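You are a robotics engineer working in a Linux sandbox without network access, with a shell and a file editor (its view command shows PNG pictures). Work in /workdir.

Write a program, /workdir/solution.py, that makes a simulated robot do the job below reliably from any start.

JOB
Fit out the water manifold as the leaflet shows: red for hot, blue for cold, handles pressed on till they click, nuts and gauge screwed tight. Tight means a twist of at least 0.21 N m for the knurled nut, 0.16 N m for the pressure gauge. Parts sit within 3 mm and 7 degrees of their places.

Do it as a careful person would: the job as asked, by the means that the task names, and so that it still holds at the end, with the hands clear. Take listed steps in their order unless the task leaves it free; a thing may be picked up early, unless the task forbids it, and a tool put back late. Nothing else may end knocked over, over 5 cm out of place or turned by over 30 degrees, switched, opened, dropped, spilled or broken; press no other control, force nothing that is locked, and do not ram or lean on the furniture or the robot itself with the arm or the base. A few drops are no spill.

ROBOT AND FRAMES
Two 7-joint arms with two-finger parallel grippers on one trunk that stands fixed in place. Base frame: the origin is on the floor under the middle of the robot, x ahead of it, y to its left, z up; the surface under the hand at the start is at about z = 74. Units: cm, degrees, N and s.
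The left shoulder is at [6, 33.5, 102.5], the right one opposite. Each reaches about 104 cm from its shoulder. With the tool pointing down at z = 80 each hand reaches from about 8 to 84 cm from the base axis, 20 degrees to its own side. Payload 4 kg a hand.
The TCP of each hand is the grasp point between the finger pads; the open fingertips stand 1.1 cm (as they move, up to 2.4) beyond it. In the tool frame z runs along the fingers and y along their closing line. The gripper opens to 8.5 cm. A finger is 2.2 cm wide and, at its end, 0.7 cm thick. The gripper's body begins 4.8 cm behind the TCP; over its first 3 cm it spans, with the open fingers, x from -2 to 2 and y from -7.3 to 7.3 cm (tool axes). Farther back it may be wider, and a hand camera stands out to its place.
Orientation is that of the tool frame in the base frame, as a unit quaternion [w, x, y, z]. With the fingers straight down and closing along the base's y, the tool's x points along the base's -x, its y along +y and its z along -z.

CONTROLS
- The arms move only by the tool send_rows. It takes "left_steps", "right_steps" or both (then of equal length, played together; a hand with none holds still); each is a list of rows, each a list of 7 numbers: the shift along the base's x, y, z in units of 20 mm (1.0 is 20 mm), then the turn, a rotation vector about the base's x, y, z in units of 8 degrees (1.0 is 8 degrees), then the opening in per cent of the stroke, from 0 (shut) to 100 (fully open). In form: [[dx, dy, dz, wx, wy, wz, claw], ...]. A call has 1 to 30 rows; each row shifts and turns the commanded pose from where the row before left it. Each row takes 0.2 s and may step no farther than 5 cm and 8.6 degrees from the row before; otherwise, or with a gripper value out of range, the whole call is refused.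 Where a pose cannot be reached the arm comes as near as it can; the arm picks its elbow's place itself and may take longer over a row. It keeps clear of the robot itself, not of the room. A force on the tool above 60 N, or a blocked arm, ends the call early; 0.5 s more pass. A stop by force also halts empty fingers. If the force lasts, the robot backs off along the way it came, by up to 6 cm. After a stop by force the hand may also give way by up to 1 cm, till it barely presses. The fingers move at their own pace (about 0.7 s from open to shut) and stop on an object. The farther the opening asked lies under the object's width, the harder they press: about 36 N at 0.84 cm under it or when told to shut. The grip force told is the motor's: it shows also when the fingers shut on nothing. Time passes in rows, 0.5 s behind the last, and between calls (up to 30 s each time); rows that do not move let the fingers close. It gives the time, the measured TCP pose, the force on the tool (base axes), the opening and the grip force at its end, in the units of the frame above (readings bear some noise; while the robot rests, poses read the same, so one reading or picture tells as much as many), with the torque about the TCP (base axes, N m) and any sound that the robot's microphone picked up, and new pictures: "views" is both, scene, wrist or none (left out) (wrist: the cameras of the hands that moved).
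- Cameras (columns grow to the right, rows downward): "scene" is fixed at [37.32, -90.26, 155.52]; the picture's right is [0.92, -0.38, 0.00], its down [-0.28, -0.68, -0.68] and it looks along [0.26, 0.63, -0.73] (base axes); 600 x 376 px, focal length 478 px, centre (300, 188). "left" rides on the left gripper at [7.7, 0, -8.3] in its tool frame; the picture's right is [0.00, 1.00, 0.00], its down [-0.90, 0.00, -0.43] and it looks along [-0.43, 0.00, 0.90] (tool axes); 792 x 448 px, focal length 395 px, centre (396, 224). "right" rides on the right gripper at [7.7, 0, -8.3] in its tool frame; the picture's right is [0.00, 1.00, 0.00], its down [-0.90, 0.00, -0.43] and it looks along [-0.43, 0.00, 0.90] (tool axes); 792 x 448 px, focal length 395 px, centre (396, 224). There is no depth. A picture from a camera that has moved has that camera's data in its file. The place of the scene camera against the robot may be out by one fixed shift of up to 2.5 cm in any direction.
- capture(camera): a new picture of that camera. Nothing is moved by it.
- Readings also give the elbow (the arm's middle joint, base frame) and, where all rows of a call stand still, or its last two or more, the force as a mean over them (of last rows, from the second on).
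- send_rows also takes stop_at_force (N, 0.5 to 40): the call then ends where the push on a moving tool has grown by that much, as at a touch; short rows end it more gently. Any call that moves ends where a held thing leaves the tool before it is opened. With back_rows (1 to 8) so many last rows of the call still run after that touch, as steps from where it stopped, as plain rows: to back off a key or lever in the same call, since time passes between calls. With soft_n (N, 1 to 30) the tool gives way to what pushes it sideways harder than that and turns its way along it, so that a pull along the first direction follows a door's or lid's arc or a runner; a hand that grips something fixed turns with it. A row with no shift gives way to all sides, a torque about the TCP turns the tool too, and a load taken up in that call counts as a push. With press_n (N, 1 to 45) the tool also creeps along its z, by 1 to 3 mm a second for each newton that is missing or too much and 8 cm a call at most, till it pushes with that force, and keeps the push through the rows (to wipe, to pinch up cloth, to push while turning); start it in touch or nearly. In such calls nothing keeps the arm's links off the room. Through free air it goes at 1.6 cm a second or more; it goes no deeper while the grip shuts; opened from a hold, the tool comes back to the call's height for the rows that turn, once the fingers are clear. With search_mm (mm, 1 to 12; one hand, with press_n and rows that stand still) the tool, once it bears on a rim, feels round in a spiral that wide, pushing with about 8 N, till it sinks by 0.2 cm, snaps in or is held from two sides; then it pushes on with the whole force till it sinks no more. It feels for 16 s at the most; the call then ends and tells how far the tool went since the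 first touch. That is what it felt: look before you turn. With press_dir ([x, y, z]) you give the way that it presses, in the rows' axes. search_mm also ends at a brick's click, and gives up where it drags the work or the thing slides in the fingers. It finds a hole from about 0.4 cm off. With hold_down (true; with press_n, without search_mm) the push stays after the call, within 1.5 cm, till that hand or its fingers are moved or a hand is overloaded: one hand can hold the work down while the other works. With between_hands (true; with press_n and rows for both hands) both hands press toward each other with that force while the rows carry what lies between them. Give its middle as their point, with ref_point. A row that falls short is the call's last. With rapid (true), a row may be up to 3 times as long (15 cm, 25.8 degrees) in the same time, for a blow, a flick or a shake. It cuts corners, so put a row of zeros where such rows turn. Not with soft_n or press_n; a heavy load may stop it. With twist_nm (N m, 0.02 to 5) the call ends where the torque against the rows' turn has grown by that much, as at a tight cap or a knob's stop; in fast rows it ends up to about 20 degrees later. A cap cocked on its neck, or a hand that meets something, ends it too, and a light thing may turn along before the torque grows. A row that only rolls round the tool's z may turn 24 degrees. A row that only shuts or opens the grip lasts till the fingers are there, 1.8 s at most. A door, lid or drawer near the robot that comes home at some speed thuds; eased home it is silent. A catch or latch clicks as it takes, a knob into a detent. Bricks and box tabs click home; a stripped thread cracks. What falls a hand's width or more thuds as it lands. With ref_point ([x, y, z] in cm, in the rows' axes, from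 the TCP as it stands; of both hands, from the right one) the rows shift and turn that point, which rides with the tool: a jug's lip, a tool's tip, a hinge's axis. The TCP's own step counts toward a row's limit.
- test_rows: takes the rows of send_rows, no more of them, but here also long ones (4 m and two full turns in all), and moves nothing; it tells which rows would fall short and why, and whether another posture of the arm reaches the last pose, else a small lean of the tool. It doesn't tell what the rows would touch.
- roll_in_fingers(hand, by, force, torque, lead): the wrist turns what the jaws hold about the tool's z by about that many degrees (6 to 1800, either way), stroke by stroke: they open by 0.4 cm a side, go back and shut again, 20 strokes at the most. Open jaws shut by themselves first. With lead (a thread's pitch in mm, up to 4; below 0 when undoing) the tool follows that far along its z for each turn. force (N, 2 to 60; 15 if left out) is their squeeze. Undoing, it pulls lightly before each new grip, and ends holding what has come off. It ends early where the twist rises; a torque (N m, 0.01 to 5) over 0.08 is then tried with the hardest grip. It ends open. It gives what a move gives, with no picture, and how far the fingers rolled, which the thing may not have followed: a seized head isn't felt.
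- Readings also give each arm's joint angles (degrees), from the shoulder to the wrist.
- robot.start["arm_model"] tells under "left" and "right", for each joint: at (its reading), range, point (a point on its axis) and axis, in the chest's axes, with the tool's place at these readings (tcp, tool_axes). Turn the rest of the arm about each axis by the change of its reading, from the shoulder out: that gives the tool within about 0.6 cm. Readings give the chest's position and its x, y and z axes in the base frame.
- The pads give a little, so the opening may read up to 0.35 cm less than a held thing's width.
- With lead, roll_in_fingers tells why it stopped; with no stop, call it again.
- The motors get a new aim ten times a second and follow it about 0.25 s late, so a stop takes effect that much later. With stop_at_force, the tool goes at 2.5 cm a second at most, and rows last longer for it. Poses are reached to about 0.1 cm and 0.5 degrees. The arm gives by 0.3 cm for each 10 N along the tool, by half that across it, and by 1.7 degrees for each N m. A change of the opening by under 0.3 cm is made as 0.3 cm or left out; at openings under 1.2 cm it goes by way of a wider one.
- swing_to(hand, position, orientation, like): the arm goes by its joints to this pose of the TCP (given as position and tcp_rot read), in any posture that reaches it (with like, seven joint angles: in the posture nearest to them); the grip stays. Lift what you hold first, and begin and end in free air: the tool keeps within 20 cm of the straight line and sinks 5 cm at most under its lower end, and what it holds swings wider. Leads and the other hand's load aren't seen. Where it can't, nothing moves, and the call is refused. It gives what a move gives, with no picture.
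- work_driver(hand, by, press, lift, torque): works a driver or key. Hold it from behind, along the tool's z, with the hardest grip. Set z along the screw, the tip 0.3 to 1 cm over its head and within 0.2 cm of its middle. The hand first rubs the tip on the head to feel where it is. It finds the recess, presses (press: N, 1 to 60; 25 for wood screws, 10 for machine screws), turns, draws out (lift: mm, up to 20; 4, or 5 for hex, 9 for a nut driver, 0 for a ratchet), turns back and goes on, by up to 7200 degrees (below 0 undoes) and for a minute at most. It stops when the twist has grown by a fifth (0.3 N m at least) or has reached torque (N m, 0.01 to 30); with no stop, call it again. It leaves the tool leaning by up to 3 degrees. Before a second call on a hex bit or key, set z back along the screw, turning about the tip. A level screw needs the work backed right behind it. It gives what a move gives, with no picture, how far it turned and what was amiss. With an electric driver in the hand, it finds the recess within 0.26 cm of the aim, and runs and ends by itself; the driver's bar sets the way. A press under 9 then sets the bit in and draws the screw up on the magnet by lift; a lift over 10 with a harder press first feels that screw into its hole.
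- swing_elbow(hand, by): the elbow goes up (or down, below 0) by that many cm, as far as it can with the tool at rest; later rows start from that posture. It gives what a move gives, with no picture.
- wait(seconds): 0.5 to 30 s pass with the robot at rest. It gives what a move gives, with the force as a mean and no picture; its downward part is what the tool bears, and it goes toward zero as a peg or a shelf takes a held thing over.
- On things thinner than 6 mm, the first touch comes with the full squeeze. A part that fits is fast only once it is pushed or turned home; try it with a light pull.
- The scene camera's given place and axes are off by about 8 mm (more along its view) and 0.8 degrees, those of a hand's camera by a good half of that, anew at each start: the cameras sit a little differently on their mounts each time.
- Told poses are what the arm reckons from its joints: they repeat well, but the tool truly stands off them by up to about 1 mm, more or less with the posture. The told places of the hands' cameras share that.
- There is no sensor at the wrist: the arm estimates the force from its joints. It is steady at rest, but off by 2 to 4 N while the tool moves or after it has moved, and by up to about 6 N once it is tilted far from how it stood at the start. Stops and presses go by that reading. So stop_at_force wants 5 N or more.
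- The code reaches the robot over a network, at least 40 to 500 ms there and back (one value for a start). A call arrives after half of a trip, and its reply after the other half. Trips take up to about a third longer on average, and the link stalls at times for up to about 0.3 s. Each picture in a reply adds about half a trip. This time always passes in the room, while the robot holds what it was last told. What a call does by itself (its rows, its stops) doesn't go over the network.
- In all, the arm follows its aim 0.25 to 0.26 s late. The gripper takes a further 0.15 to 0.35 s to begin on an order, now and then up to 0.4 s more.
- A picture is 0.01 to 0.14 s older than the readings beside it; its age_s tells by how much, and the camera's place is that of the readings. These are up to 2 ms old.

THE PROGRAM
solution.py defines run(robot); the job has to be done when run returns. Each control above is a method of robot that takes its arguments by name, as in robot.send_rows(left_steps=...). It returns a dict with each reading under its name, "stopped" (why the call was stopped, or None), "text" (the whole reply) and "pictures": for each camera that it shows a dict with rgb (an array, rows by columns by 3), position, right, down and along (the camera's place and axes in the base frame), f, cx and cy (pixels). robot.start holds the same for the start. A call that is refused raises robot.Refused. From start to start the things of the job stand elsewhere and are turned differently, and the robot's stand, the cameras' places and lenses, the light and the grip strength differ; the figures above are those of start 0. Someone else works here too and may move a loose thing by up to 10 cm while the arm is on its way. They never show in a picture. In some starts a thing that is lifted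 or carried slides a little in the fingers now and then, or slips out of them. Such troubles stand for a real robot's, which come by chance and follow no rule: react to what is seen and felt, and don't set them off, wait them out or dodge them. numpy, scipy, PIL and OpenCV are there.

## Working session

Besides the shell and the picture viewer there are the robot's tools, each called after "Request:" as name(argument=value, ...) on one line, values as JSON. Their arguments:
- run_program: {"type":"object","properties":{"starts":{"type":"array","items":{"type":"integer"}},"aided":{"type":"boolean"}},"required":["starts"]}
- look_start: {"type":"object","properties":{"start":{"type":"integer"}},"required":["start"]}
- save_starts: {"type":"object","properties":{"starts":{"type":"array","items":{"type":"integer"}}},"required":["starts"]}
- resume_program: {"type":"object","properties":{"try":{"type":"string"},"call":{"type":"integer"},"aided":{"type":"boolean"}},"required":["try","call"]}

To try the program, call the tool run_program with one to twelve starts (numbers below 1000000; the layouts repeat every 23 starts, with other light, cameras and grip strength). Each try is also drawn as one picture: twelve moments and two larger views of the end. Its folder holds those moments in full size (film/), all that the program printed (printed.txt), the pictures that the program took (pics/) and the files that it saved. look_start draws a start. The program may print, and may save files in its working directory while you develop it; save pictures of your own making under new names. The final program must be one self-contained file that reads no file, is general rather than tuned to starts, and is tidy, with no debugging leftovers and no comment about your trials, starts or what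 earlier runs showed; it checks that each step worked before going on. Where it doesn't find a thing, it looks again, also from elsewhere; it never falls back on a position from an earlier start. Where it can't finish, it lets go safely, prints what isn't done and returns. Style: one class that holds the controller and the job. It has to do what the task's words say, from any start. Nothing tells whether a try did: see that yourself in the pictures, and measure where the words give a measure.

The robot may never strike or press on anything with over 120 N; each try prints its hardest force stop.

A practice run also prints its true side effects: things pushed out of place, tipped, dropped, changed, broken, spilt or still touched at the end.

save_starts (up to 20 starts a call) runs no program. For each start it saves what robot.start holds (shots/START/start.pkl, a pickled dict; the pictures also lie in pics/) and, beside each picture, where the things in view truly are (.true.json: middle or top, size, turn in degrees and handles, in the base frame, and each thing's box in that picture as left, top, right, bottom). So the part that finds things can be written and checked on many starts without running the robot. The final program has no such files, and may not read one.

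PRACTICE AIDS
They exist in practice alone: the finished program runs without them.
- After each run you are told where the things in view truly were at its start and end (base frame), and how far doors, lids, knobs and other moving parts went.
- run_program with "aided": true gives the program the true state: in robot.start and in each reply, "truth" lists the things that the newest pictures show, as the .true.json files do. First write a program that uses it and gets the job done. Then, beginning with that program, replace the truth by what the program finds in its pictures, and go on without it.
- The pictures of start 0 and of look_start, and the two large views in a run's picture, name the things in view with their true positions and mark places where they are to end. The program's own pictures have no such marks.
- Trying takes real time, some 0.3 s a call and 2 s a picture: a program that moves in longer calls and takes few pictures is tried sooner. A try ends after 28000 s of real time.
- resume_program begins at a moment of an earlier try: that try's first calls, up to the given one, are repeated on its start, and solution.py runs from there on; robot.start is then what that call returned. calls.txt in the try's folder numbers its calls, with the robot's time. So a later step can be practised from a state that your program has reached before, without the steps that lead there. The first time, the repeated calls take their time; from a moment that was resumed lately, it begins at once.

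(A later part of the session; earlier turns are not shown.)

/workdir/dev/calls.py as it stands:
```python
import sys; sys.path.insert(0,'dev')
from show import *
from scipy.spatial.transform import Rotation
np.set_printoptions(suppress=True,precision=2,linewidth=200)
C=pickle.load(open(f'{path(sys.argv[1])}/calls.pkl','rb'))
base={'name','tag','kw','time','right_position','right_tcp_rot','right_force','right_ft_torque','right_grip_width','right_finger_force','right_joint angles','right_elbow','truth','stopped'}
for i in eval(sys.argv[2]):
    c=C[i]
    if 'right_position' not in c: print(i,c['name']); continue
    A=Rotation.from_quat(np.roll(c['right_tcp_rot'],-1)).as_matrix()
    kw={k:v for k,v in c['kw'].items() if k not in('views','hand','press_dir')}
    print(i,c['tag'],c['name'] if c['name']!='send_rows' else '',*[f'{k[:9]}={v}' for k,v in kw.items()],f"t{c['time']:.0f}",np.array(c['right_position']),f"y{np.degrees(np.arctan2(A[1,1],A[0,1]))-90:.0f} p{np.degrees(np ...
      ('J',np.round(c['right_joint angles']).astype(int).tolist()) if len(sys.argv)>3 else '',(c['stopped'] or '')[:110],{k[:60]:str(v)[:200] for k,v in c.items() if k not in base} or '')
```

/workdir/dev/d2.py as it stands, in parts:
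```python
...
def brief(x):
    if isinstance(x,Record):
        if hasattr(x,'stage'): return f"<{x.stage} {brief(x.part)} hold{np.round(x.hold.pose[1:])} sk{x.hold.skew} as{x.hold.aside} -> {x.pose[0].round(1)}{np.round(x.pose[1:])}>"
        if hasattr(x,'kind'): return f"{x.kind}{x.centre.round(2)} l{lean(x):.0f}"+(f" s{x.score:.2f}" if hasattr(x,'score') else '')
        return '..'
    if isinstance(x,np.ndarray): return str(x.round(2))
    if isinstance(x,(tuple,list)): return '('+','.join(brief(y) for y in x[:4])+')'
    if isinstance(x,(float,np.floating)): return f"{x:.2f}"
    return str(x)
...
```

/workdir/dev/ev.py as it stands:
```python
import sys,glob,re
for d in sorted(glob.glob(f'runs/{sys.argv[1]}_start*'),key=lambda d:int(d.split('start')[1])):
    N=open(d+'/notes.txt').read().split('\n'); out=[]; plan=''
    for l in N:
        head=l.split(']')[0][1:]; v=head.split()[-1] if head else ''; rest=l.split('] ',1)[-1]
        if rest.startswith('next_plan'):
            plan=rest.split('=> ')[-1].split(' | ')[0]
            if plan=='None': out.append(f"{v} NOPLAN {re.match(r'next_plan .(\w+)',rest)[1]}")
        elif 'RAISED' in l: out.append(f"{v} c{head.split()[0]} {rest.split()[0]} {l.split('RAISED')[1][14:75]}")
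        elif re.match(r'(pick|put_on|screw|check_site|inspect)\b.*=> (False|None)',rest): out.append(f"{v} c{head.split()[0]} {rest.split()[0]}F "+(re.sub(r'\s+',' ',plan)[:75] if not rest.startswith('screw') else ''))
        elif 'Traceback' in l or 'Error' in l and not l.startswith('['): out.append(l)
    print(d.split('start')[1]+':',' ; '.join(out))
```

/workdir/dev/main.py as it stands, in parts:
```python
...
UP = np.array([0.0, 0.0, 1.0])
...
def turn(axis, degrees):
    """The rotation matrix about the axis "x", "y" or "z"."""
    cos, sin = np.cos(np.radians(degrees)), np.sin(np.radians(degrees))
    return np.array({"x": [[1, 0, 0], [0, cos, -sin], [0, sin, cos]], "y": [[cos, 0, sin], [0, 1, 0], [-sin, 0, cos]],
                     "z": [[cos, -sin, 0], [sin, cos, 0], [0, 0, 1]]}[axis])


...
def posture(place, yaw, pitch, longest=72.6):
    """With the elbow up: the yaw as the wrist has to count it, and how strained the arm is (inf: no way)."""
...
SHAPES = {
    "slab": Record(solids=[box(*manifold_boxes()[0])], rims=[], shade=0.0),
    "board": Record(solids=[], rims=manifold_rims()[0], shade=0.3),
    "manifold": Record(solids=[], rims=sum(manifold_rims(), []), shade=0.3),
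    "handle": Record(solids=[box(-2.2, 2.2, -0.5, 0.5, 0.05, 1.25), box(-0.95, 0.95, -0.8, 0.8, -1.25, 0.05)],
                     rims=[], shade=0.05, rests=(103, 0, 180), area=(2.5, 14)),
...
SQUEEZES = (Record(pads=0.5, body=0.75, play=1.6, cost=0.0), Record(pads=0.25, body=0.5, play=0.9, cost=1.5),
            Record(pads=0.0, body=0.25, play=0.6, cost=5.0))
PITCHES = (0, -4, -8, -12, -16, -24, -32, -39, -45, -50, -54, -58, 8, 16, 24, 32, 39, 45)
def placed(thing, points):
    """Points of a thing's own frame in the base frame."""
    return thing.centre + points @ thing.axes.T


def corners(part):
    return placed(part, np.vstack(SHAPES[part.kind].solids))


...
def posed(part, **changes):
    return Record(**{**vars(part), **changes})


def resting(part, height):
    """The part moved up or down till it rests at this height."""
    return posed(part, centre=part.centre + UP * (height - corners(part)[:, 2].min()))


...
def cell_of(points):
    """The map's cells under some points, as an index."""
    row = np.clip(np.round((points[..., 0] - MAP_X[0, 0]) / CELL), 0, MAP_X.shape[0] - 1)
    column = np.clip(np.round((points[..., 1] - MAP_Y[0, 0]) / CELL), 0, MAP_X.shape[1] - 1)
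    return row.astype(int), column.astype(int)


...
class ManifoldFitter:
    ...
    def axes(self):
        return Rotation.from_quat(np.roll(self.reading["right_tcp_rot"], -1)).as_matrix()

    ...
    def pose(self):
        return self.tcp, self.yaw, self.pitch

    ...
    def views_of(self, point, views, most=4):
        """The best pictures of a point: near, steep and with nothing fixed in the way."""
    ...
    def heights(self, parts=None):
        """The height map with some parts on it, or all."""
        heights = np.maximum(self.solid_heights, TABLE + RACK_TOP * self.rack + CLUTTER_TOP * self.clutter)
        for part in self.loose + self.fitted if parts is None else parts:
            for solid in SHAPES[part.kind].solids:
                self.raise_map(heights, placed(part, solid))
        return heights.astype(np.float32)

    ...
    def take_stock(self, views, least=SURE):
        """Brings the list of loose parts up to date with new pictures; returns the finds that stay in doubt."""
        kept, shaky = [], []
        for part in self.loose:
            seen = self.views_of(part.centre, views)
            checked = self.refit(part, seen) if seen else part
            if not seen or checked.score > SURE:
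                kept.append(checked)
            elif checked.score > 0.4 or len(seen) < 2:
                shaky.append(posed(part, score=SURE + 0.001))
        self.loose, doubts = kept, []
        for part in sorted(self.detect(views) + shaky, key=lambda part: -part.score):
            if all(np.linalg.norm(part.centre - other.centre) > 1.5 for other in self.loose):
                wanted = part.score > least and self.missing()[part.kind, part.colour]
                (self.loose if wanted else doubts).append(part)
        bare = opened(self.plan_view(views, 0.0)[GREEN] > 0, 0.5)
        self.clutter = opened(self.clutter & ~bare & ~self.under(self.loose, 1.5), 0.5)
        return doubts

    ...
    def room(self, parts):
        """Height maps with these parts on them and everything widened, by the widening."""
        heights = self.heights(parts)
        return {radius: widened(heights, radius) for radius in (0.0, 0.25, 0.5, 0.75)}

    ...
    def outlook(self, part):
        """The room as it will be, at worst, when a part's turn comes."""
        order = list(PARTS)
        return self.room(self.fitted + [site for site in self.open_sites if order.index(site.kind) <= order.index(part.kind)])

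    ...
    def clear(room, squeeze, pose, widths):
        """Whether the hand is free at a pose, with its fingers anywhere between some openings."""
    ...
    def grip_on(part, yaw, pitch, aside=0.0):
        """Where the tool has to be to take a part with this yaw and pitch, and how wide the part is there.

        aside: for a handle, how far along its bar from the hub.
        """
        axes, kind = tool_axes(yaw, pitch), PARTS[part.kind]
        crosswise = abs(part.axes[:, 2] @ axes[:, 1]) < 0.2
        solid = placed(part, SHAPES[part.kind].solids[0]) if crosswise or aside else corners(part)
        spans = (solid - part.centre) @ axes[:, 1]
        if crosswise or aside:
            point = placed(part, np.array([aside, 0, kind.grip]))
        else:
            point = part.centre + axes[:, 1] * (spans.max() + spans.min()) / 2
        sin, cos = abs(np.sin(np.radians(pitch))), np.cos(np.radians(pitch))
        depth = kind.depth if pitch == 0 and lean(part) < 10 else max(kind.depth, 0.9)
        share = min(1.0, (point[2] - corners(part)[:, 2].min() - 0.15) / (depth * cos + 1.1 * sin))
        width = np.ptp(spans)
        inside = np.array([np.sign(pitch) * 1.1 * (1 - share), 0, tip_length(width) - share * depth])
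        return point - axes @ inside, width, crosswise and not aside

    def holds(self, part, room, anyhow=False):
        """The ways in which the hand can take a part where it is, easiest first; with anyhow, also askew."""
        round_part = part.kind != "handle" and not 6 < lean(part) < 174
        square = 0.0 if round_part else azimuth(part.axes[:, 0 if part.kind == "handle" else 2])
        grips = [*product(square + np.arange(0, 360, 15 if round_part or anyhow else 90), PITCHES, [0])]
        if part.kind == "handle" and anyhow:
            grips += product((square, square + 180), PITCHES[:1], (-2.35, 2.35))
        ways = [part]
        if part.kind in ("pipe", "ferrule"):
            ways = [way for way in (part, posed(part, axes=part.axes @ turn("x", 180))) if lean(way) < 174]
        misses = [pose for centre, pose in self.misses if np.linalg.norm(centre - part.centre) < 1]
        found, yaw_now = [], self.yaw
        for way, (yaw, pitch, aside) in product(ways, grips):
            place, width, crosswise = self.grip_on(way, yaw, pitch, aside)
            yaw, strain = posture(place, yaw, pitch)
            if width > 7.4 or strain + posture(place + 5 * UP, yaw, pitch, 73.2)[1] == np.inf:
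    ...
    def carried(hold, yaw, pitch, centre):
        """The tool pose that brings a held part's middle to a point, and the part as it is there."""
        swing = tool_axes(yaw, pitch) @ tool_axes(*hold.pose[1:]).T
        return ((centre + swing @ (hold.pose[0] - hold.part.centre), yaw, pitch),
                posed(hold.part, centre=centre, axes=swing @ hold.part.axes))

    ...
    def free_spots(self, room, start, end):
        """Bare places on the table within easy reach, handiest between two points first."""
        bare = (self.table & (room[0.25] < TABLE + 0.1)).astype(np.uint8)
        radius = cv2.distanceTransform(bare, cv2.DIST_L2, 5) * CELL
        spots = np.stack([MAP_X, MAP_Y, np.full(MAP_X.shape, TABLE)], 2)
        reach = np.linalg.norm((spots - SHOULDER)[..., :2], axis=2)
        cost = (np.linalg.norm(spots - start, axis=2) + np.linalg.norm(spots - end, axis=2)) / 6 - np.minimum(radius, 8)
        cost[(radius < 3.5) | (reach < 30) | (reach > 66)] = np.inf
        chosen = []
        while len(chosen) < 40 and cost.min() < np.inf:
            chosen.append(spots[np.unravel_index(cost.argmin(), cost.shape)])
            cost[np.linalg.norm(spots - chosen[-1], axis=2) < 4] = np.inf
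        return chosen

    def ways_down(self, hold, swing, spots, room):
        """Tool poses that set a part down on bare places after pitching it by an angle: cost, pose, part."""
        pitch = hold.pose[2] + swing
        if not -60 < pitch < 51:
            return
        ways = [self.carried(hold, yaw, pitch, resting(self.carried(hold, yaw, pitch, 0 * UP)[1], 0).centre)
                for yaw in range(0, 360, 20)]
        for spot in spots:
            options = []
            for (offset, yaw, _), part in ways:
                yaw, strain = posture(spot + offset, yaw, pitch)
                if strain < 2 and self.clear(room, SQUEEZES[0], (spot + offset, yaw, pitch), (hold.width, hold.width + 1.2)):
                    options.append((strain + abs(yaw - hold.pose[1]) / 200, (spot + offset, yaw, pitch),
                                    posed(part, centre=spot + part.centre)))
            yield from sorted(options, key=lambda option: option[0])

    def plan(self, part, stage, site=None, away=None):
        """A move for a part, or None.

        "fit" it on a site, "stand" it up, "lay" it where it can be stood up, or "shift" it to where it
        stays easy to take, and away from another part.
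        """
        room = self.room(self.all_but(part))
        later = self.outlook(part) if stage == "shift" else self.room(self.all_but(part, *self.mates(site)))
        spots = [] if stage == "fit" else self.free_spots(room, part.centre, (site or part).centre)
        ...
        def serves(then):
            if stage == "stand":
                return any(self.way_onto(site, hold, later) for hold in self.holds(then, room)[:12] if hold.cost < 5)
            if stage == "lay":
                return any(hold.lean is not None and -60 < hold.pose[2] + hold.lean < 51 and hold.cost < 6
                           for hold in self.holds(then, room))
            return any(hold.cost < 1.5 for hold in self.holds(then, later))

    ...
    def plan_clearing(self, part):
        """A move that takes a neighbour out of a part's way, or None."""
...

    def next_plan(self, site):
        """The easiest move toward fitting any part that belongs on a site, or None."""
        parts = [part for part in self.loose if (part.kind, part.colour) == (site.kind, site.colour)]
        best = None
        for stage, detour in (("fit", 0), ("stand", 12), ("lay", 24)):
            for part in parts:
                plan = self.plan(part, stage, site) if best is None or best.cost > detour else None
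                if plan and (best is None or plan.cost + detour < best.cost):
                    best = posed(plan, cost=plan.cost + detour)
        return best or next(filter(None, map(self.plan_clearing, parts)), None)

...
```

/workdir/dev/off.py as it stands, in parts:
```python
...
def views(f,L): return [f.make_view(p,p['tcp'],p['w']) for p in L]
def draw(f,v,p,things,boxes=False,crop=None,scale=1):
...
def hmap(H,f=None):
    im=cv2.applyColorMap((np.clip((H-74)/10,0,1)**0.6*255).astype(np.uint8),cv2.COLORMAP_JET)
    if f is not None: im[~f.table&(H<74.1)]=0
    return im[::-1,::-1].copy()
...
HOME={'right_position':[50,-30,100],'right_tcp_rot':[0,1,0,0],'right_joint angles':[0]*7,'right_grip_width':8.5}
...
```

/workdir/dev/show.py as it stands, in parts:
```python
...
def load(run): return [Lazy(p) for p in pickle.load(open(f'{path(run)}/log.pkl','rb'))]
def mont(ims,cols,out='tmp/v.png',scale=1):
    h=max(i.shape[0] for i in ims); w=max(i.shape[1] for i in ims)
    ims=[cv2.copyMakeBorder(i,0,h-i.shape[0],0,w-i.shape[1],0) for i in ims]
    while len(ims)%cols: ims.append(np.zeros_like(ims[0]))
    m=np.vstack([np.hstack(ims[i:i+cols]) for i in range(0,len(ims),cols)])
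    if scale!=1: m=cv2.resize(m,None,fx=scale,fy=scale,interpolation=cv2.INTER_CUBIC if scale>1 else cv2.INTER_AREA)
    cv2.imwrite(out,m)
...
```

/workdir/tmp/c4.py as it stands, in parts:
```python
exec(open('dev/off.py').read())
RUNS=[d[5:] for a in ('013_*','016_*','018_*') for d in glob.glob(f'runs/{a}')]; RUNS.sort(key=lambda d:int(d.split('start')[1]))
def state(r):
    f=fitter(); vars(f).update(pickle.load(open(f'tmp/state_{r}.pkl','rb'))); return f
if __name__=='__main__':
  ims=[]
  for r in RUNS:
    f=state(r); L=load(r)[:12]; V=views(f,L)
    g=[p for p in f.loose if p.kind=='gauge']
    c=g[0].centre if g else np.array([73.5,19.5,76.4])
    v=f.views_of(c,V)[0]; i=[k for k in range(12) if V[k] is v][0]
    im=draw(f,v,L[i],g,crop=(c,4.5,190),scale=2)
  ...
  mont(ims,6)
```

```bash
cd /workdir && python - <<'E'
s=open('dev/main.py').read()
def sub(old,new,count=1):
    global s
    assert s.count(old)>=1,old
    s=s.replace(old,new,count)
def between(a,b,new):
    global s
    i=s.index(a); j=s.index(b,i)
    s=s[:i]+new+s[j:]
between('    def ways_down(self','    def plan(self','''    def ways_down(self, hold, swing, spots, room):
        """Tool poses that set a part down on bare places after pitching it by an angle, easiest first: cost, pose, part."""
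        pitch, options = hold.pose[2] + swing, []
        for yaw in range(0, 360, 20) if -60 < pitch < 51 else ():
            (offset, _, _), part = self.carried(hold, yaw, pitch, resting(self.carried(hold, yaw, pitch, 0 * UP)[1], 0).centre)
            for rank, spot in enumerate(spots):
                counted, strain = posture(spot + offset, yaw, pitch)
                if strain < 3.5:
                    options.append((strain + rank / 25 + abs(counted - hold.pose[1]) / 200, (spot + offset, counted, pitch),
                                    posed(part, centre=spot + part.centre)))
        return (option for option in sorted(options, key=lambda option: option[0])
                if self.clear(room, SQUEEZES[0], option[1], (hold.width, hold.width + 1.2)))

''')
sub('''                return any(hold.lean is not None and -60 < hold.pose[2] + hold.lean < 51 and hold.cost < 6
                           for hold in self.holds(then, room))''','''                return any(hold.lean is not None and hold.cost < 5 and any(self.ways_down(hold, hold.lean, spots, room))
                           for hold in self.holds(then, room)[:20])''')
sub('len(chosen) < 40','len(chosen) < 60')
sub('(reach > 66)','(reach > 70)')
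sub('''        aside: for a handle, how far along its bar from the hub.
''','''        aside: how far off the part's axis the pads take it, along the way that the tool is headed.
''')
between('''        solid = placed(part, SHAPES[part.kind].solids[0]) if crosswise''','''        sin, cos = abs(''','''        by_body = crosswise or aside and part.kind == "handle"
        spans = ((placed(part, SHAPES[part.kind].solids[0]) if by_body else corners(part)) - part.centre) @ axes[:, 1]
        point = part.centre + (kind.grip * part.axes[:, 2] if by_body else axes[:, 1] * (spans.max() + spans.min()) / 2)
        point = point + aside * turn("z", yaw)[:, 0]
''')
sub('''        if part.kind == "handle" and anyhow:
            grips += product((square, square + 180), PITCHES[:1], (-2.35, 2.35))
''','''        if anyhow and part.kind == "handle":
            grips += product((square, square + 180), PITCHES[:1], (-2.35, 2.35))
        elif anyhow and round_part:
            grips += product(np.arange(0, 360, 10), PITCHES, (-0.6, 0.6))
''')
open('dev/main.py','w').write(s)
E
timeout 570 python tmp/t6.py
```

```text
0: 22 82s fsh-16/-16 NOPLANhandle[array([ 77.5, -33.8])] hla-32/-32k
1: 25 89s hst45/-58! nfi!
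2: 24 40s 
3: 25 39s hst45/-58! nst-24/-24
4: 24 42s 
5: 24 53s hst45/-58! nst-24/-24
6: 23 93s hst45/-58!! fsh-32/-32
7: 26 66s hst45/-58! nst-39/-39
8: 24 37s hst45/-58! gla-50/-50 [-3,9;-3,229]
9: 25 73s hla8/8!
10: 24 42s hst45/-58! hst45/-58! ffi-8/-8!
11: 25 71s hla8/8! hla8/8!
12: 23 33s hlaa! hst45/-58!
13: 25 36s hst-54/49!! hst45/-58! nla-24/-24a!!
14: 24 35s hla-24/-24k gla-8/-8
15: 24 22s nst-32/-32
16: 26 63s nst-39/-39
17: 23 14s hst-54/49!
18: 24 20s hla-32/-32! hla-4/-4!!
19: 24 32s hst45/-58! hst45/-58! nst-39/-39
20: 24 21s hla8/8! nfi-8/-8!
21: 22 11s NOPLANgauge[]
22: 26 24s hla-58/-58k nst-32/-32 [-15,14;0,155]
```

```bash
cd /workdir && cat > tmp/c8.py <<'E'
exec(open('tmp/c4.py').read().split("if __name__")[0])
ims=[]
for r,c in (('016_start0',(77.5,-33.8,75)),):
    f=state(r); L=load(r)[:12]; V=views(f,L); c=np.array(c); f.reading=dict(HOME)
    i,j=cell_of(c); H=hmap(f.heights(),f)[::-1,::-1][i-45:i+45,j-45:j+45][::-1,::-1]
    ims.append(cv2.resize(H,(360,360),interpolation=0))
    for v in f.views_of(c,V)[:2]:
        k=[j for j in range(12) if V[j] is v][0]; ims.append(draw(f,v,L[k],[],crop=(c,11,360),scale=1))
    q=min(f.loose,key=lambda p:np.linalg.norm(p.centre-c)); print(q.centre,q.axes)
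    print([(np.round(h.pose[1:]),h.skew,h.aside,round(h.cost,1)) for h in f.holds(q,f.room([]),True)[:8]])
    print((f.heights([])[i-16:i+40:2,j]-74).round(1))
mont(ims,3)
E
python tmp/c8.py
```

```text
[ 77.46 -33.84  74.79] [[ 0.05  0.22  0.97]
 [ 1.   -0.01 -0.05]
 [ 0.    0.97 -0.22]]
[(array([177.,  -4.]), 0, 0, np.float64(0.8)), (array([177.,   0.]), 0, 0, np.float64(1.1)), (array([177.,  -8.]), 0, 0, np.float64(5.5))]
[5.1 5.1 5.1 1.8 1.8 1.8 0.  0.  0.  0.  0.  0.  0.  0.  0.  0.  0.  0.  0.  0.  0.  0.  0.  0.  0.  0.  1.  2.1]
```

View /workdir/tmp/v.png

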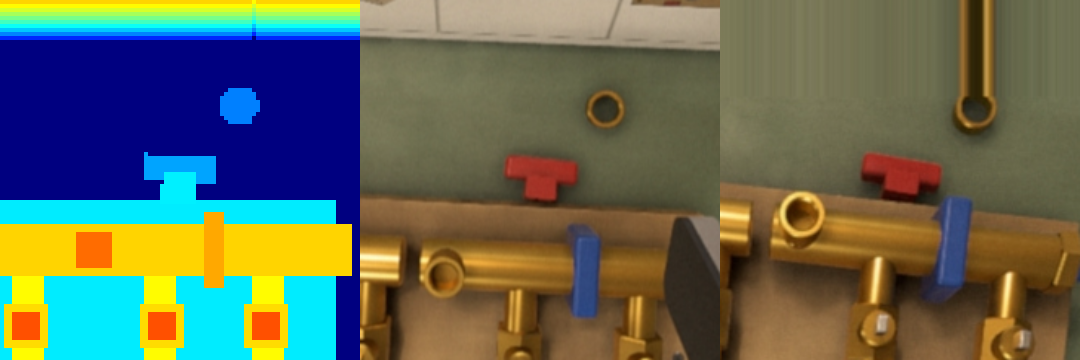

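```bash
cd /workdir && python - <<'E'
s=open('dev/main.py').read()
def sub(old,new,count=1):
    global s
    assert s.count(old)>=1,old
    s=s.replace(old,new,count)
def between(a,b,new):
    global s
    i=s.index(a); j=s.index(b,i)
    s=s[:i]+new+s[j:]
sub('for hold in self.holds(then, room)[:20])','for hold in self.holds(then, room))')
between('''        for part in self.loose:
            if part.kind != "pipe" and not any(''','''    def next_plan''','''        for part in self.loose:
            later = self.outlook(part)
            if part.kind == "pipe" or any(hold.cost < 5 for hold in self.holds(part, later)):
                continue
            now, then = (self.holds(part, room, anyhow=True) for room in (self.room(self.fitted), later))
            if now and (not then or then[0].cost > now[0].cost + 2):
                if plan := self.plan(part, "shift") or self.plan_clearing(part):
                    return plan
        return None

''')
open('dev/main.py','w').write(s)
E
timeout 570 python tmp/t6.py 0 1 6 11 16; cat dev/main.py dev/d2.py > solution.py; python -m pyflakes dev/main.py 2>&1 | head
```

```text
0: 23 7s hst45/-58 hla-4/-4 hst45/-58 hst45/-58 hla-32/-32k hst45/-58 pfi-8/-8 ffi-12/-12 ffi-16/-16 nfi-4/-4 nfi-16/-16
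1: 25 10s hst-54/49 hla-24/-24 hst-54/49 hst45/-58 hst45/-58! gfi-24/-24 pfi-4/-4 ffi8/8 ffi-8/-8 nfi-8/-8 nfi!
6: 22 6s hst45/-58 hst45/-58!! hst45/-58 hla-12/-12 hst45/-58 gfi-32/-32 pfi-8/-8 pfi-16/-16 ffi-8/-8 ffi-16/-16 ffi-32/-32 nfi-8/-8
11: 25 11s hst45/-58 hla-8/-8! hst45/-58 hst45/-58 hla! hst45/-58 pfi-4/-4 nfi8/8 nfi-8/-8
16: 27 12s gsh hla-8/-8 hst-54/49 hla8/8 hst45/-58 hst45/-58 hst45/-58! pfi-4/-4 ffi8/8 ffi8/8 ffi-8/-8 ffi8/8 nfi-4/-4 nst-39/-39
python3.13: No module named pyflakes
```

Request:
run_program(starts=[0,4,8,13,18,21], aided=true)

```text
start 0: the program ran to its end; ended at 302 s after 139 calls; force stops 0; side effects: none; picture: runs/019_start0/film.png
truly, at the start (base frame, cm): red pipe middle [55.5, -1.3, 78.1], turned -90.0 degrees; ferrule middle [63.3, -49.9, 74.5], turned -122.0 degrees; red pipe middle [65.5, -1.3, 78.1], turned -90.0 degrees; ferrule middle [82.1, -47.2, 74.5], turned 101.0 degrees; blue pipe middle [70.5, -1.3, 78.1], turned -90.0 degrees; ferrule middle [81.9, -37.5, 74.5], turned 114.0 degrees; blue pipe middle [60.5, -1.3, 78.1], turned -90.0 degrees; ferrule middle [56.4, -49.6, 74.5], turned -40.0 degrees; knurled nut middle [45.0, -0.1, 75.2], turned -54.0 degrees; red valve handle middle [50.7, -46.9, 74.8], turned 122.0 degrees; knurled nut middle [80.4, -10.1, 75.2], turned -111.0 degrees; red valve handle middle [77.5, -33.8, 74.8], turned -3.0 degrees; knurled nut middle [54.6, -21.7, 75.2], turned -166.0 degrees; blue valve handle middle [89.1, -57.0, 74.8], turned -50.0 degrees; knurled nut middle [55.8, -9.2, 75.2], turned -121.0 degrees; blue valve handle middle [49.6, -53.8, 74.8], turned 83.0 degrees
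truly, at the end (base frame, cm): red pipe middle [55.5, -1.3, 78.1], turned -90.0 degrees; ferrule middle [63.3, -49.9, 74.5], turned -122.0 degrees; ferrule middle [82.1, -47.2, 74.5], turned 101.0 degrees; ferrule middle [81.9, -37.5, 74.5], turned 114.0 degrees; ferrule middle [56.4, -49.6, 74.5], turned -40.0 degrees; knurled nut middle [45.0, -0.1, 75.2], turned -54.0 degrees; red valve handle middle [68.3, -17.7, 81.3], turned -90.0 degrees; red valve handle middle [68.3, -24.3, 81.3], turned 90.0 degrees; knurled nut middle [54.6, -21.7, 75.2], turned -166.0 degrees; blue valve handle middle [73.5, -53.8, 74.8], turned -132.0 degrees; knurled nut middle [55.8, -9.2, 75.2], turned -121.0 degrees; blue valve handle middle [68.3, -32.7, 81.3], turned -90.0 degrees; manifold leaflet middle [95.3, -27.1, 87.3], turned -89.0 degrees; leg socket middle [55.5, 60.8, 75.8], turned -90.0 degrees; leg socket middle [55.5, 69.6, 75.8], turned -90.0 degrees
rn f"{x.kind}{x.centre.round(2)} l{lean(x):.0f}"+(f" s{x.score:.2f}" if hasattr(x,'score') else '')
                                                                 ~~~~^^^
  File "solution.py", line 224, in lean
    return np.degrees(np.arccos(np.clip(part.axes[2, 2], -1, 1)))
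                                        ^^^^^^^^^
AttributeError: 'types.SimpleNamespace' object has no attribute 'axes'

start 4: the program ran to its end; ended at 2818 s after 1077 calls; force stops 0; side effects: none; picture: runs/019_start4/film.png
truly, at the start (base frame, cm): red pipe middle [50.5, 3.7, 78.1], turned -90.0 degrees; ferrule middle [54.2, -42.8, 74.5], turned 14.0 degrees; red pipe middle [60.5, 3.7, 78.1], turned -90.0 degrees; ferrule middle [66.5, -48.6, 74.5], turned -165.0 degrees; blue pipe middle [65.5, 3.7, 78.1], turned -90.0 degrees; ferrule middle [47.1, -22.2, 74.5], turned 3.0 degrees; blue pipe middle [55.5, 3.7, 78.1], turned -90.0 degrees; ferrule middle [48.2, -36.6, 74.5], turned -66.0 degrees; knurled nut middle [42.4, -16.7, 75.2], turned -22.0 degrees; red valve handle middle [60.8, -42.7, 74.8], turned 102.0 degrees; knurled nut middle [74.8, -3.8, 75.2], turned -38.0 degrees; red valve handle middle [74.3, -40.7, 74.8], turned -63.0 degrees; knurled nut middle [61.7, 10.1, 75.2], turned 172.0 degrees; blue valve handle middle [79.2, -52.1, 74.8], turned 90.0 degrees; knurled nut middle [46.9, -27.1, 75.2], turned 159.0 degrees; blue valve handle middle [40.2, -40.5, 74.8], turned -135.0 degrees
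truly, at the end (base frame, cm): red pipe middle [57.5, -12.7, 82.2], turned -137.0 degrees; red pipe middle [57.5, -19.3, 82.2], turned -90.0 degrees; blue pipe middle [57.6, -34.3, 82.2], turned -88.0 degrees; ferrule middle [57.6, -34.3, 81.0], turned -44.0 degrees; blue pipe middle [57.5, -27.7, 82.2], turned -90.0 degrees; knurled nut middle [57.5, -19.3, 80.7], turned -12.0 degrees; knurled nut middle [57.5, -34.3, 80.7], turned -35.0 degrees; red valve handle middle [63.3, -12.7, 81.3], turned -90.0 degrees; knurled nut middle [57.5, -27.7, 80.7], turned 92.0 degrees; blue valve handle middle [63.3, -34.3, 81.3], turned -90.0 degrees; knurled nut middle [57.5, -12.7, 80.7], turned 153.0 degrees; leg socket middle [50.5, 65.8, 75.8], turned -90.0 degrees; leg socket middle [50.5, 74.6, 75.8], turned -90.0 degrees; leg socket middle [59.3, 65.8, 75.8], turned -90.0 degrees; locking pin middle [49.5, 28.4, 76.7], turned -90.0 degrees
Not tight: the gauge at [ 68.  -23.5  81.7]
Not tight: the nut at [ 57.5 -12.7  80.7]
Not tight: the nut at [ 57.5 -19.3  80.7]
Not tight: the nut at [ 57.5 -27.7  80.7]
Not tight: the nut at [ 57.5 -34.3  80.7]

start 8: the program ran to its end; ended at 2866 s after 1109 calls; force stops 0; side effects: none; picture: runs/019_start8/film.png
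truly, at the start (base frame, cm): red pipe middle [60.5, -1.3, 78.1], turned -90.0 degrees; ferrule middle [74.3, -52.4, 74.5], turned -3.0 degrees; red pipe middle [70.5, -1.3, 78.1], turned -90.0 degrees; ferrule middle [55.4, -48.7, 74.5], turned -49.0 degrees; blue pipe middle [75.5, -1.3, 78.1], turned -90.0 degrees; ferrule middle [81.8, -46.3, 74.5], turned 95.0 degrees; blue pipe middle [65.5, -1.3, 78.1], turned -90.0 degrees; ferrule middle [68.3, -60.9, 74.5], turned 134.0 degrees; knurled nut middle [58.3, -11.0, 75.2], turned -62.0 degrees; red valve handle middle [42.1, -51.1, 74.8], turned -73.0 degrees; knurled nut middle [66.6, -8.4, 75.2], turned 70.0 degrees; red valve handle middle [65.8, -48.4, 74.8], turned -167.0 degrees; knurled nut middle [53.0, 1.8, 75.2], turned 35.0 degrees; blue valve handle middle [61.8, -41.9, 74.8], turned -127.0 degrees; knurled nut middle [57.0, -16.8, 75.2], turned 114.0 degrees; blue valve handle middle [56.0, -27.5, 74.8], turned 107.0 degrees
truly, at the end (base frame, cm): red pipe middle [67.5, -17.7, 82.2], turned -136.0 degrees; ferrule middle [67.6, -32.7, 81.0], turned -5.0 degrees; red pipe middle [67.5, -24.3, 82.2], turned -90.0 degrees; blue pipe middle [67.5, -39.3, 82.2], turned -102.0 degrees; ferrule middle [67.6, -39.3, 81.0], turned 123.0 degrees; blue pipe middle [67.5, -32.7, 82.2], turned -90.0 degrees; knurled nut middle [67.5, -39.3, 80.7], turned -155.0 degrees; red valve handle middle [73.3, -17.7, 81.3], turned 90.0 degrees; knurled nut middle [67.5, -17.7, 80.7], turned 89.0 degrees; red valve handle middle [73.3, -24.3, 81.3], turned 90.0 degrees; knurled nut middle [67.5, -24.3, 80.7], turned -21.0 degrees; blue valve handle middle [73.3, -39.3, 81.3], turned 90.0 degrees; knurled nut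 middle [67.5, -32.7, 80.7], turned 107.0 degrees; blue valve handle middle [73.3, -32.7, 81.3], turned -90.0 degrees; pressure gauge middle [78.0, -28.5, 81.7], turned 9.0 degrees; leg socket middle [60.5, 60.8, 75.8], turned -90.0 degrees
Not tight: the gauge at [ 78.  -28.5  81.7]
Not tight: the nut at [ 67.5 -17.7  80.7]
Not tight: the nut at [ 67.5 -24.3  80.7]
Not tight: the nut at [ 67.5 -32.7  80.7]
Not tight: the nut at [ 67.5 -39.3  80.7]

start 13: the program ran to its end; ended at 434 s after 203 calls; force stops 0; side effects: none; picture: runs/019_start13/film.png
truly, at the start (base frame, cm): red pipe middle [50.5, 8.7, 78.1], turned -90.0 degrees; ferrule middle [49.6, -13.8, 74.5], turned 163.0 degrees; red pipe middle [60.5, 8.7, 78.1], turned -90.0 degrees; ferrule middle [72.6, -36.6, 74.5], turned -156.0 degrees; blue pipe middle [65.5, 8.7, 78.1], turned -90.0 degrees; ferrule middle [81.8, -43.0, 74.5], turned -63.0 degrees; blue pipe middle [55.5, 8.7, 78.1], turned -90.0 degrees; ferrule middle [75.9, -28.1, 74.5], turned -7.0 degrees; knurled nut middle [43.8, 10.1, 75.2], turned 31.0 degrees; red valve handle middle [47.5, -37.0, 74.8], turned 79.0 degrees; knurled nut middle [48.3, -4.7, 75.2], turned 141.0 degrees; red valve handle middle [71.3, -42.3, 74.8], turned 59.0 degrees; knurled nut middle [75.0, -1.3, 75.2], turned -31.0 degrees; blue valve handle middle [47.6, -22.1, 74.8], turned 37.0 degrees; knurled nut middle [76.2, 7.0, 75.2], turned 177.0 degrees; blue valve handle middle [58.7, -37.0, 74.8], turned 176.0 degrees
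truly, at the end (base frame, cm): red pipe middle [50.5, 8.7, 78.1], turned -90.0 degrees; ferrule middle [49.6, -13.8, 74.5], turned 163.0 degrees; red pipe middle [60.5, 8.7, 78.1], turned -90.0 degrees; ferrule middle [72.6, -36.6, 74.5], turned -156.0 degrees; blue pipe middle [65.5, 8.7, 78.1], turned -90.0 degrees; ferrule middle [81.8, -43.0, 74.5], turned -63.0 degrees; blue pipe middle [55.5, 8.7, 78.1], turned -90.0 degrees; ferrule middle [75.9, -28.1, 74.5], turned -7.0 degrees; knurled nut middle [43.8, 10.1, 75.2], turned 31.0 degrees; red valve handle middle [63.3, -7.7, 81.3], turned -90.0 degrees; knurled nut middle [48.3, -4.7, 75.2], turned 141.0 degrees; red valve handle middle [63.3, -14.3, 81.3], turned -90.0 degrees; knurled nut middle [75.0, -1.3, 75.2], turned -31.0 degrees; blue valve handle middle [63.3, -22.7, 81.3], turned -90.0 degrees; knurled nut middle [76.2, 7.0, 75.2], turned 177.0 degrees; blue valve handle middle [67.4, -37.6, 75.5], turned -96.0 degrees
rn f"{x.kind}{x.centre.round(2)} l{lean(x):.0f}"+(f" s{x.score:.2f}" if hasattr(x,'score') else '')
                                                                 ~~~~^^^
  File "solution.py", line 224, in lean
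    return np.degrees(np.arccos(np.clip(part.axes[2, 2], -1, 1)))
                                        ^^^^^^^^^
AttributeError: 'types.SimpleNamespace' object has no attribute 'axes'

start 18: the program ran to its end; ended at 124 s after 39 calls; force stops 0; side effects: none; picture: runs/019_start18/film.png
truly, at the start (base frame, cm): red pipe middle [50.5, 13.7, 78.1], turned -90.0 degrees; ferrule middle [81.1, -35.1, 74.5], turned -117.0 degrees; red pipe middle [60.5, 13.7, 78.1], turned -90.0 degrees; ferrule middle [63.9, -36.2, 74.5], turned 131.0 degrees; blue pipe middle [65.5, 13.7, 78.1], turned -90.0 degrees; ferrule middle [50.6, -37.4, 74.5], turned 110.0 degrees; blue pipe middle [55.5, 13.7, 78.1], turned -90.0 degrees; ferrule middle [59.3, -44.1, 74.5], turned 156.0 degrees; knurled nut middle [53.0, 5.5, 75.2], turned -2.0 degrees; red valve handle middle [91.2, -41.0, 74.8], turned -115.0 degrees; knurled nut middle [74.6, -2.2, 75.2], turned -173.0 degrees; red valve handle middle [83.7, -42.7, 74.8], turned -172.0 degrees; knurled nut middle [70.6, 5.7, 75.2], turned 124.0 degrees; blue valve handle middle [43.7, -40.6, 74.8], turned 84.0 degrees; knurled nut middle [45.8, 7.2, 75.2], turned 63.0 degrees; blue valve handle middle [73.7, -18.1, 74.8], turned 125.0 degrees
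truly, at the end (base frame, cm): red pipe middle [50.5, 13.7, 78.1], turned -90.0 degrees; ferrule middle [75.1, -41.5, 74.5], turned -117.0 degrees; red pipe middle [60.5, 13.7, 78.1], turned -90.0 degrees; ferrule middle [63.9, -36.2, 74.5], turned 131.0 degrees; blue pipe middle [65.5, 13.7, 78.1], turned -90.0 degrees; ferrule middle [50.6, -37.4, 74.5], turned 110.0 degrees; blue pipe middle [55.5, 13.7, 78.1], turned -90.0 degrees; ferrule middle [59.3, -44.1, 74.5], turned 156.0 degrees; knurled nut middle [53.0, 5.5, 75.2], turned -2.0 degrees; red valve handle middle [91.2, -41.0, 74.8], turned -115.0 degrees; knurled nut middle [74.6, -2.2, 75.2], turned -173.0 degrees; red valve handle middle [74.7, -44.5, 74.8], turned 96.0 degrees; knurled nut middle [70.6, 5.7, 75.2], turned 124.0 degrees; blue valve handle middle [43.7, -40.6, 74.8], turned 84.0 degrees; knurled nut middle [45.8, 7.2, 75.2], turned 63.0 degrees; blue valve handle middle [73.7, -18.1, 74.8], turned 125.0 degrees
rn f"{x.kind}{x.centre.round(2)} l{lean(x):.0f}"+(f" s{x.score:.2f}" if hasattr(x,'score') else '')
                                                                 ~~~~^^^
  File "solution.py", line 224, in lean
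    return np.degrees(np.arccos(np.clip(part.axes[2, 2], -1, 1)))
                                        ^^^^^^^^^
AttributeError: 'types.SimpleNamespace' object has no attribute 'axes'

start 21: the program ran to its end; ended at 2932 s after 1115 calls; force stops 0; side effects: none; picture: runs/019_start21/film.png
truly, at the start (base frame, cm): red pipe middle [50.5, 13.7, 78.1], turned -90.0 degrees; ferrule middle [46.1, -21.9, 74.5], turned 102.0 degrees; red pipe middle [60.5, 13.7, 78.1], turned -90.0 degrees; ferrule middle [59.5, -34.7, 74.5], turned -147.0 degrees; blue pipe middle [65.5, 13.7, 78.1], turned -90.0 degrees; ferrule middle [50.5, -39.0, 74.5], turned 5.0 degrees; blue pipe middle [55.5, 13.7, 78.1], turned -90.0 degrees; ferrule middle [75.8, -26.6, 74.5], turned -110.0 degrees; knurled nut middle [46.7, -3.1, 75.2], turned 33.0 degrees; red valve handle middle [30.3, -25.5, 74.8], turned 122.0 degrees; knurled nut middle [46.7, 4.0, 75.2], turned -178.0 degrees; red valve handle middle [66.2, -39.2, 74.8], turned -39.0 degrees; knurled nut middle [75.3, -2.2, 75.2], turned -149.0 degrees; blue valve handle middle [39.5, -32.7, 74.8], turned 93.0 degrees; knurled nut middle [74.6, -11.1, 75.2], turned 58.0 degrees; blue valve handle middle [56.6, -40.8, 74.8], turned -78.0 degrees
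truly, at the end (base frame, cm): red pipe middle [57.5, -2.7, 82.2], turned -150.0 degrees; ferrule middle [57.5, -17.7, 81.0], turned 86.0 degrees; red pipe middle [57.5, -9.3, 82.2], turned -103.0 degrees; ferrule middle [57.5, -2.6, 81.0], turned -157.0 degrees; blue pipe middle [57.5, -24.3, 82.2], turned -107.0 degrees; blue pipe middle [57.5, -17.7, 82.2], turned -94.0 degrees; ferrule middle [57.6, -24.3, 81.0], turned -158.0 degrees; knurled nut middle [57.5, -9.3, 80.7], turned 85.0 degrees; knurled nut middle [57.5, -2.7, 80.7], turned -153.0 degrees; red valve handle middle [63.3, -9.3, 81.3], turned -90.0 degrees; knurled nut middle [57.5, -24.3, 80.7], turned -137.0 degrees; blue valve handle middle [63.3, -24.3, 81.3], turned -90.0 degrees; knurled nut middle [57.5, -17.7, 80.7], turned 68.0 degrees; pressure gauge middle [68.0, -13.5, 81.7], turned -40.0 degrees; locking pin middle [49.5, 38.4, 76.7], turned -90.0 degrees; locking pin middle [49.5, 33.8, 76.7], turned -90.0 degrees
Not tight: the gauge at [ 68.2 -13.5  81.7]
Not tight: the nut at [57.7 -2.7 80.7]
Not tight: the nut at [57.7 -9.3 80.7]
Not tight: the nut at [ 57.7 -17.7  80.7]
Not tight: the nut at [ 57.7 -24.3  80.7]
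```

```bash
cd /workdir && sed -i "s/if hasattr(x,'kind'): return/if hasattr(x,'kind') and not x.kind: return 'none'\n        if hasattr(x,'kind'): return/" dev/d2.py && python dev/ev.py 019 | cut -c1-700; python - <<'E'
import pickle,collections,re,numpy as np
C=pickle.load(open('/workdir/runs/019_start8/calls.pkl','rb'))
I=[i for i,c in enumerate(C) if c['name']=='roll_in_fingers']
print(len(I),I[:12])
for i in I[:3]+I[9:12]:
    c=C[i]; print(i,{k:v for k,v in c.items() if not k.startswith('right_') and k not in('truth','kw','name','tag')},c['right_grip_width'],c['right_ft_torque'])
E
python dev/calls.py 017_start14 "[i for i,c in enumerate(C) if c['name']=='roll_in_fingers'][:3]" | cut -c1-420
```

```text
0: v26 c139 install r("'types.SimpleNamespace' object has no attribute 'axes'") ; Traceback (most recent call last): ; AttributeError: 'types.SimpleNamespace' object has no attribute 'axes'
4: v28 c317 screwF  ; v46 c603 screwF  ; v48 c753 screwF  ; v50 c897 screwF  ; v52 c1069 screwF 
8: v16 c48 pickF <stand handle[ 65.76 -48.42 74.79] l103 s0.88 hold[13. 45.] sk0 as0 -> [ 59 ; v31 c337 screwF  ; v49 c604 screwF  ; v51 c613 put_on 'stopped in row 4 (right hand): the held thing left the tool; ; v55 c782 screwF  ; v57 c910 screwF  ; v60 c1100 screwF 
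13: v26 c179 put_on 'stopped in row 5 (right hand): the held thing left the tool; ; v29 NOPLAN handle ; v44 c203 clear_up r("'types.SimpleNamespace' object has no attribute 'axes'") ; v44 c203 look_everywhere r("'types.SimpleNamespace' object has no attribute 'axes'") ; v44 c203 install r("'types.SimpleNamespace' object has no attribute 'axes'") ; Traceback (most recent call last): ; AttributeError: 'types.SimpleNamespace' object has no attribute 'axes'
18: v14 c34 pickF <fit handle[ 75.34 -42.73 75.26] l1 s0.79 hold[150. 0.] sk0 as0 -> [63.4 -2 ; v17 c39 install r("'types.SimpleNamespace' object has no attribute 'axes'") ; Traceback (most recent call last): ; AttributeError: 'types.SimpleNamespace' object has no attribute 'axes'
21: v36 c326 screwF  ; v54 c618 screwF  ; v56 c790 screwF  ; v58 c931 screwF  ; v60 c1106 screwF 
45 [243, 255, 269, 284, 297, 311, 323, 334, 506, 518, 530, 542]
243 {'stopped': 'the twist at the wrist rose to the torque asked for', 'time': 554.4, 'fingers rolled': 2.0, 'strokes': 2} 7.36 [0.03, -0.06, -0.14]
255 {'stopped': 'the twist at the wrist rose to the torque asked for', 'time': 582.2, 'fingers rolled': 2.0, 'strokes': 2} 7.33 [0.11, -0.03, -0.07]
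269 {'stopped': 'the twist at the wrist rose to the torque asked for', 'time': 613.1, 'fingers rolled': 1.0, 'strokes': 2} 7.36 [0.21, -0.29, -0.07]
518 {'stopped': None, 'time': 1140.7, 'fingers rolled': 30.0, 'strokes': 1} 4.67 [0.03, 0.04, 0.0]
530 {'stopped': None, 'time': 1168.2, 'fingers rolled': 30.0, 'strokes': 1} 4.61 [-0.11, 0.02, -0.03]
542 {'stopped': None, 'time': 1202.0, 'fingers rolled': 30.0, 'strokes': 1} 4.61 [-0.15, -0.17, -0.06]Traceback (most recent call last):
  File "/workdir/dev/calls.py", line 5, in <module>
    C=pickle.load(open(f'{path(sys.argv[1])}/calls.pkl','rb'))
                  ~~~~^^^^^^^^^^^^^^^^^^^^^^^^^^^^^^^^^^^^^^^
FileNotFoundError: [Errno 2] No such file or directory: 'runs/017_start14/calls.pkl'
```

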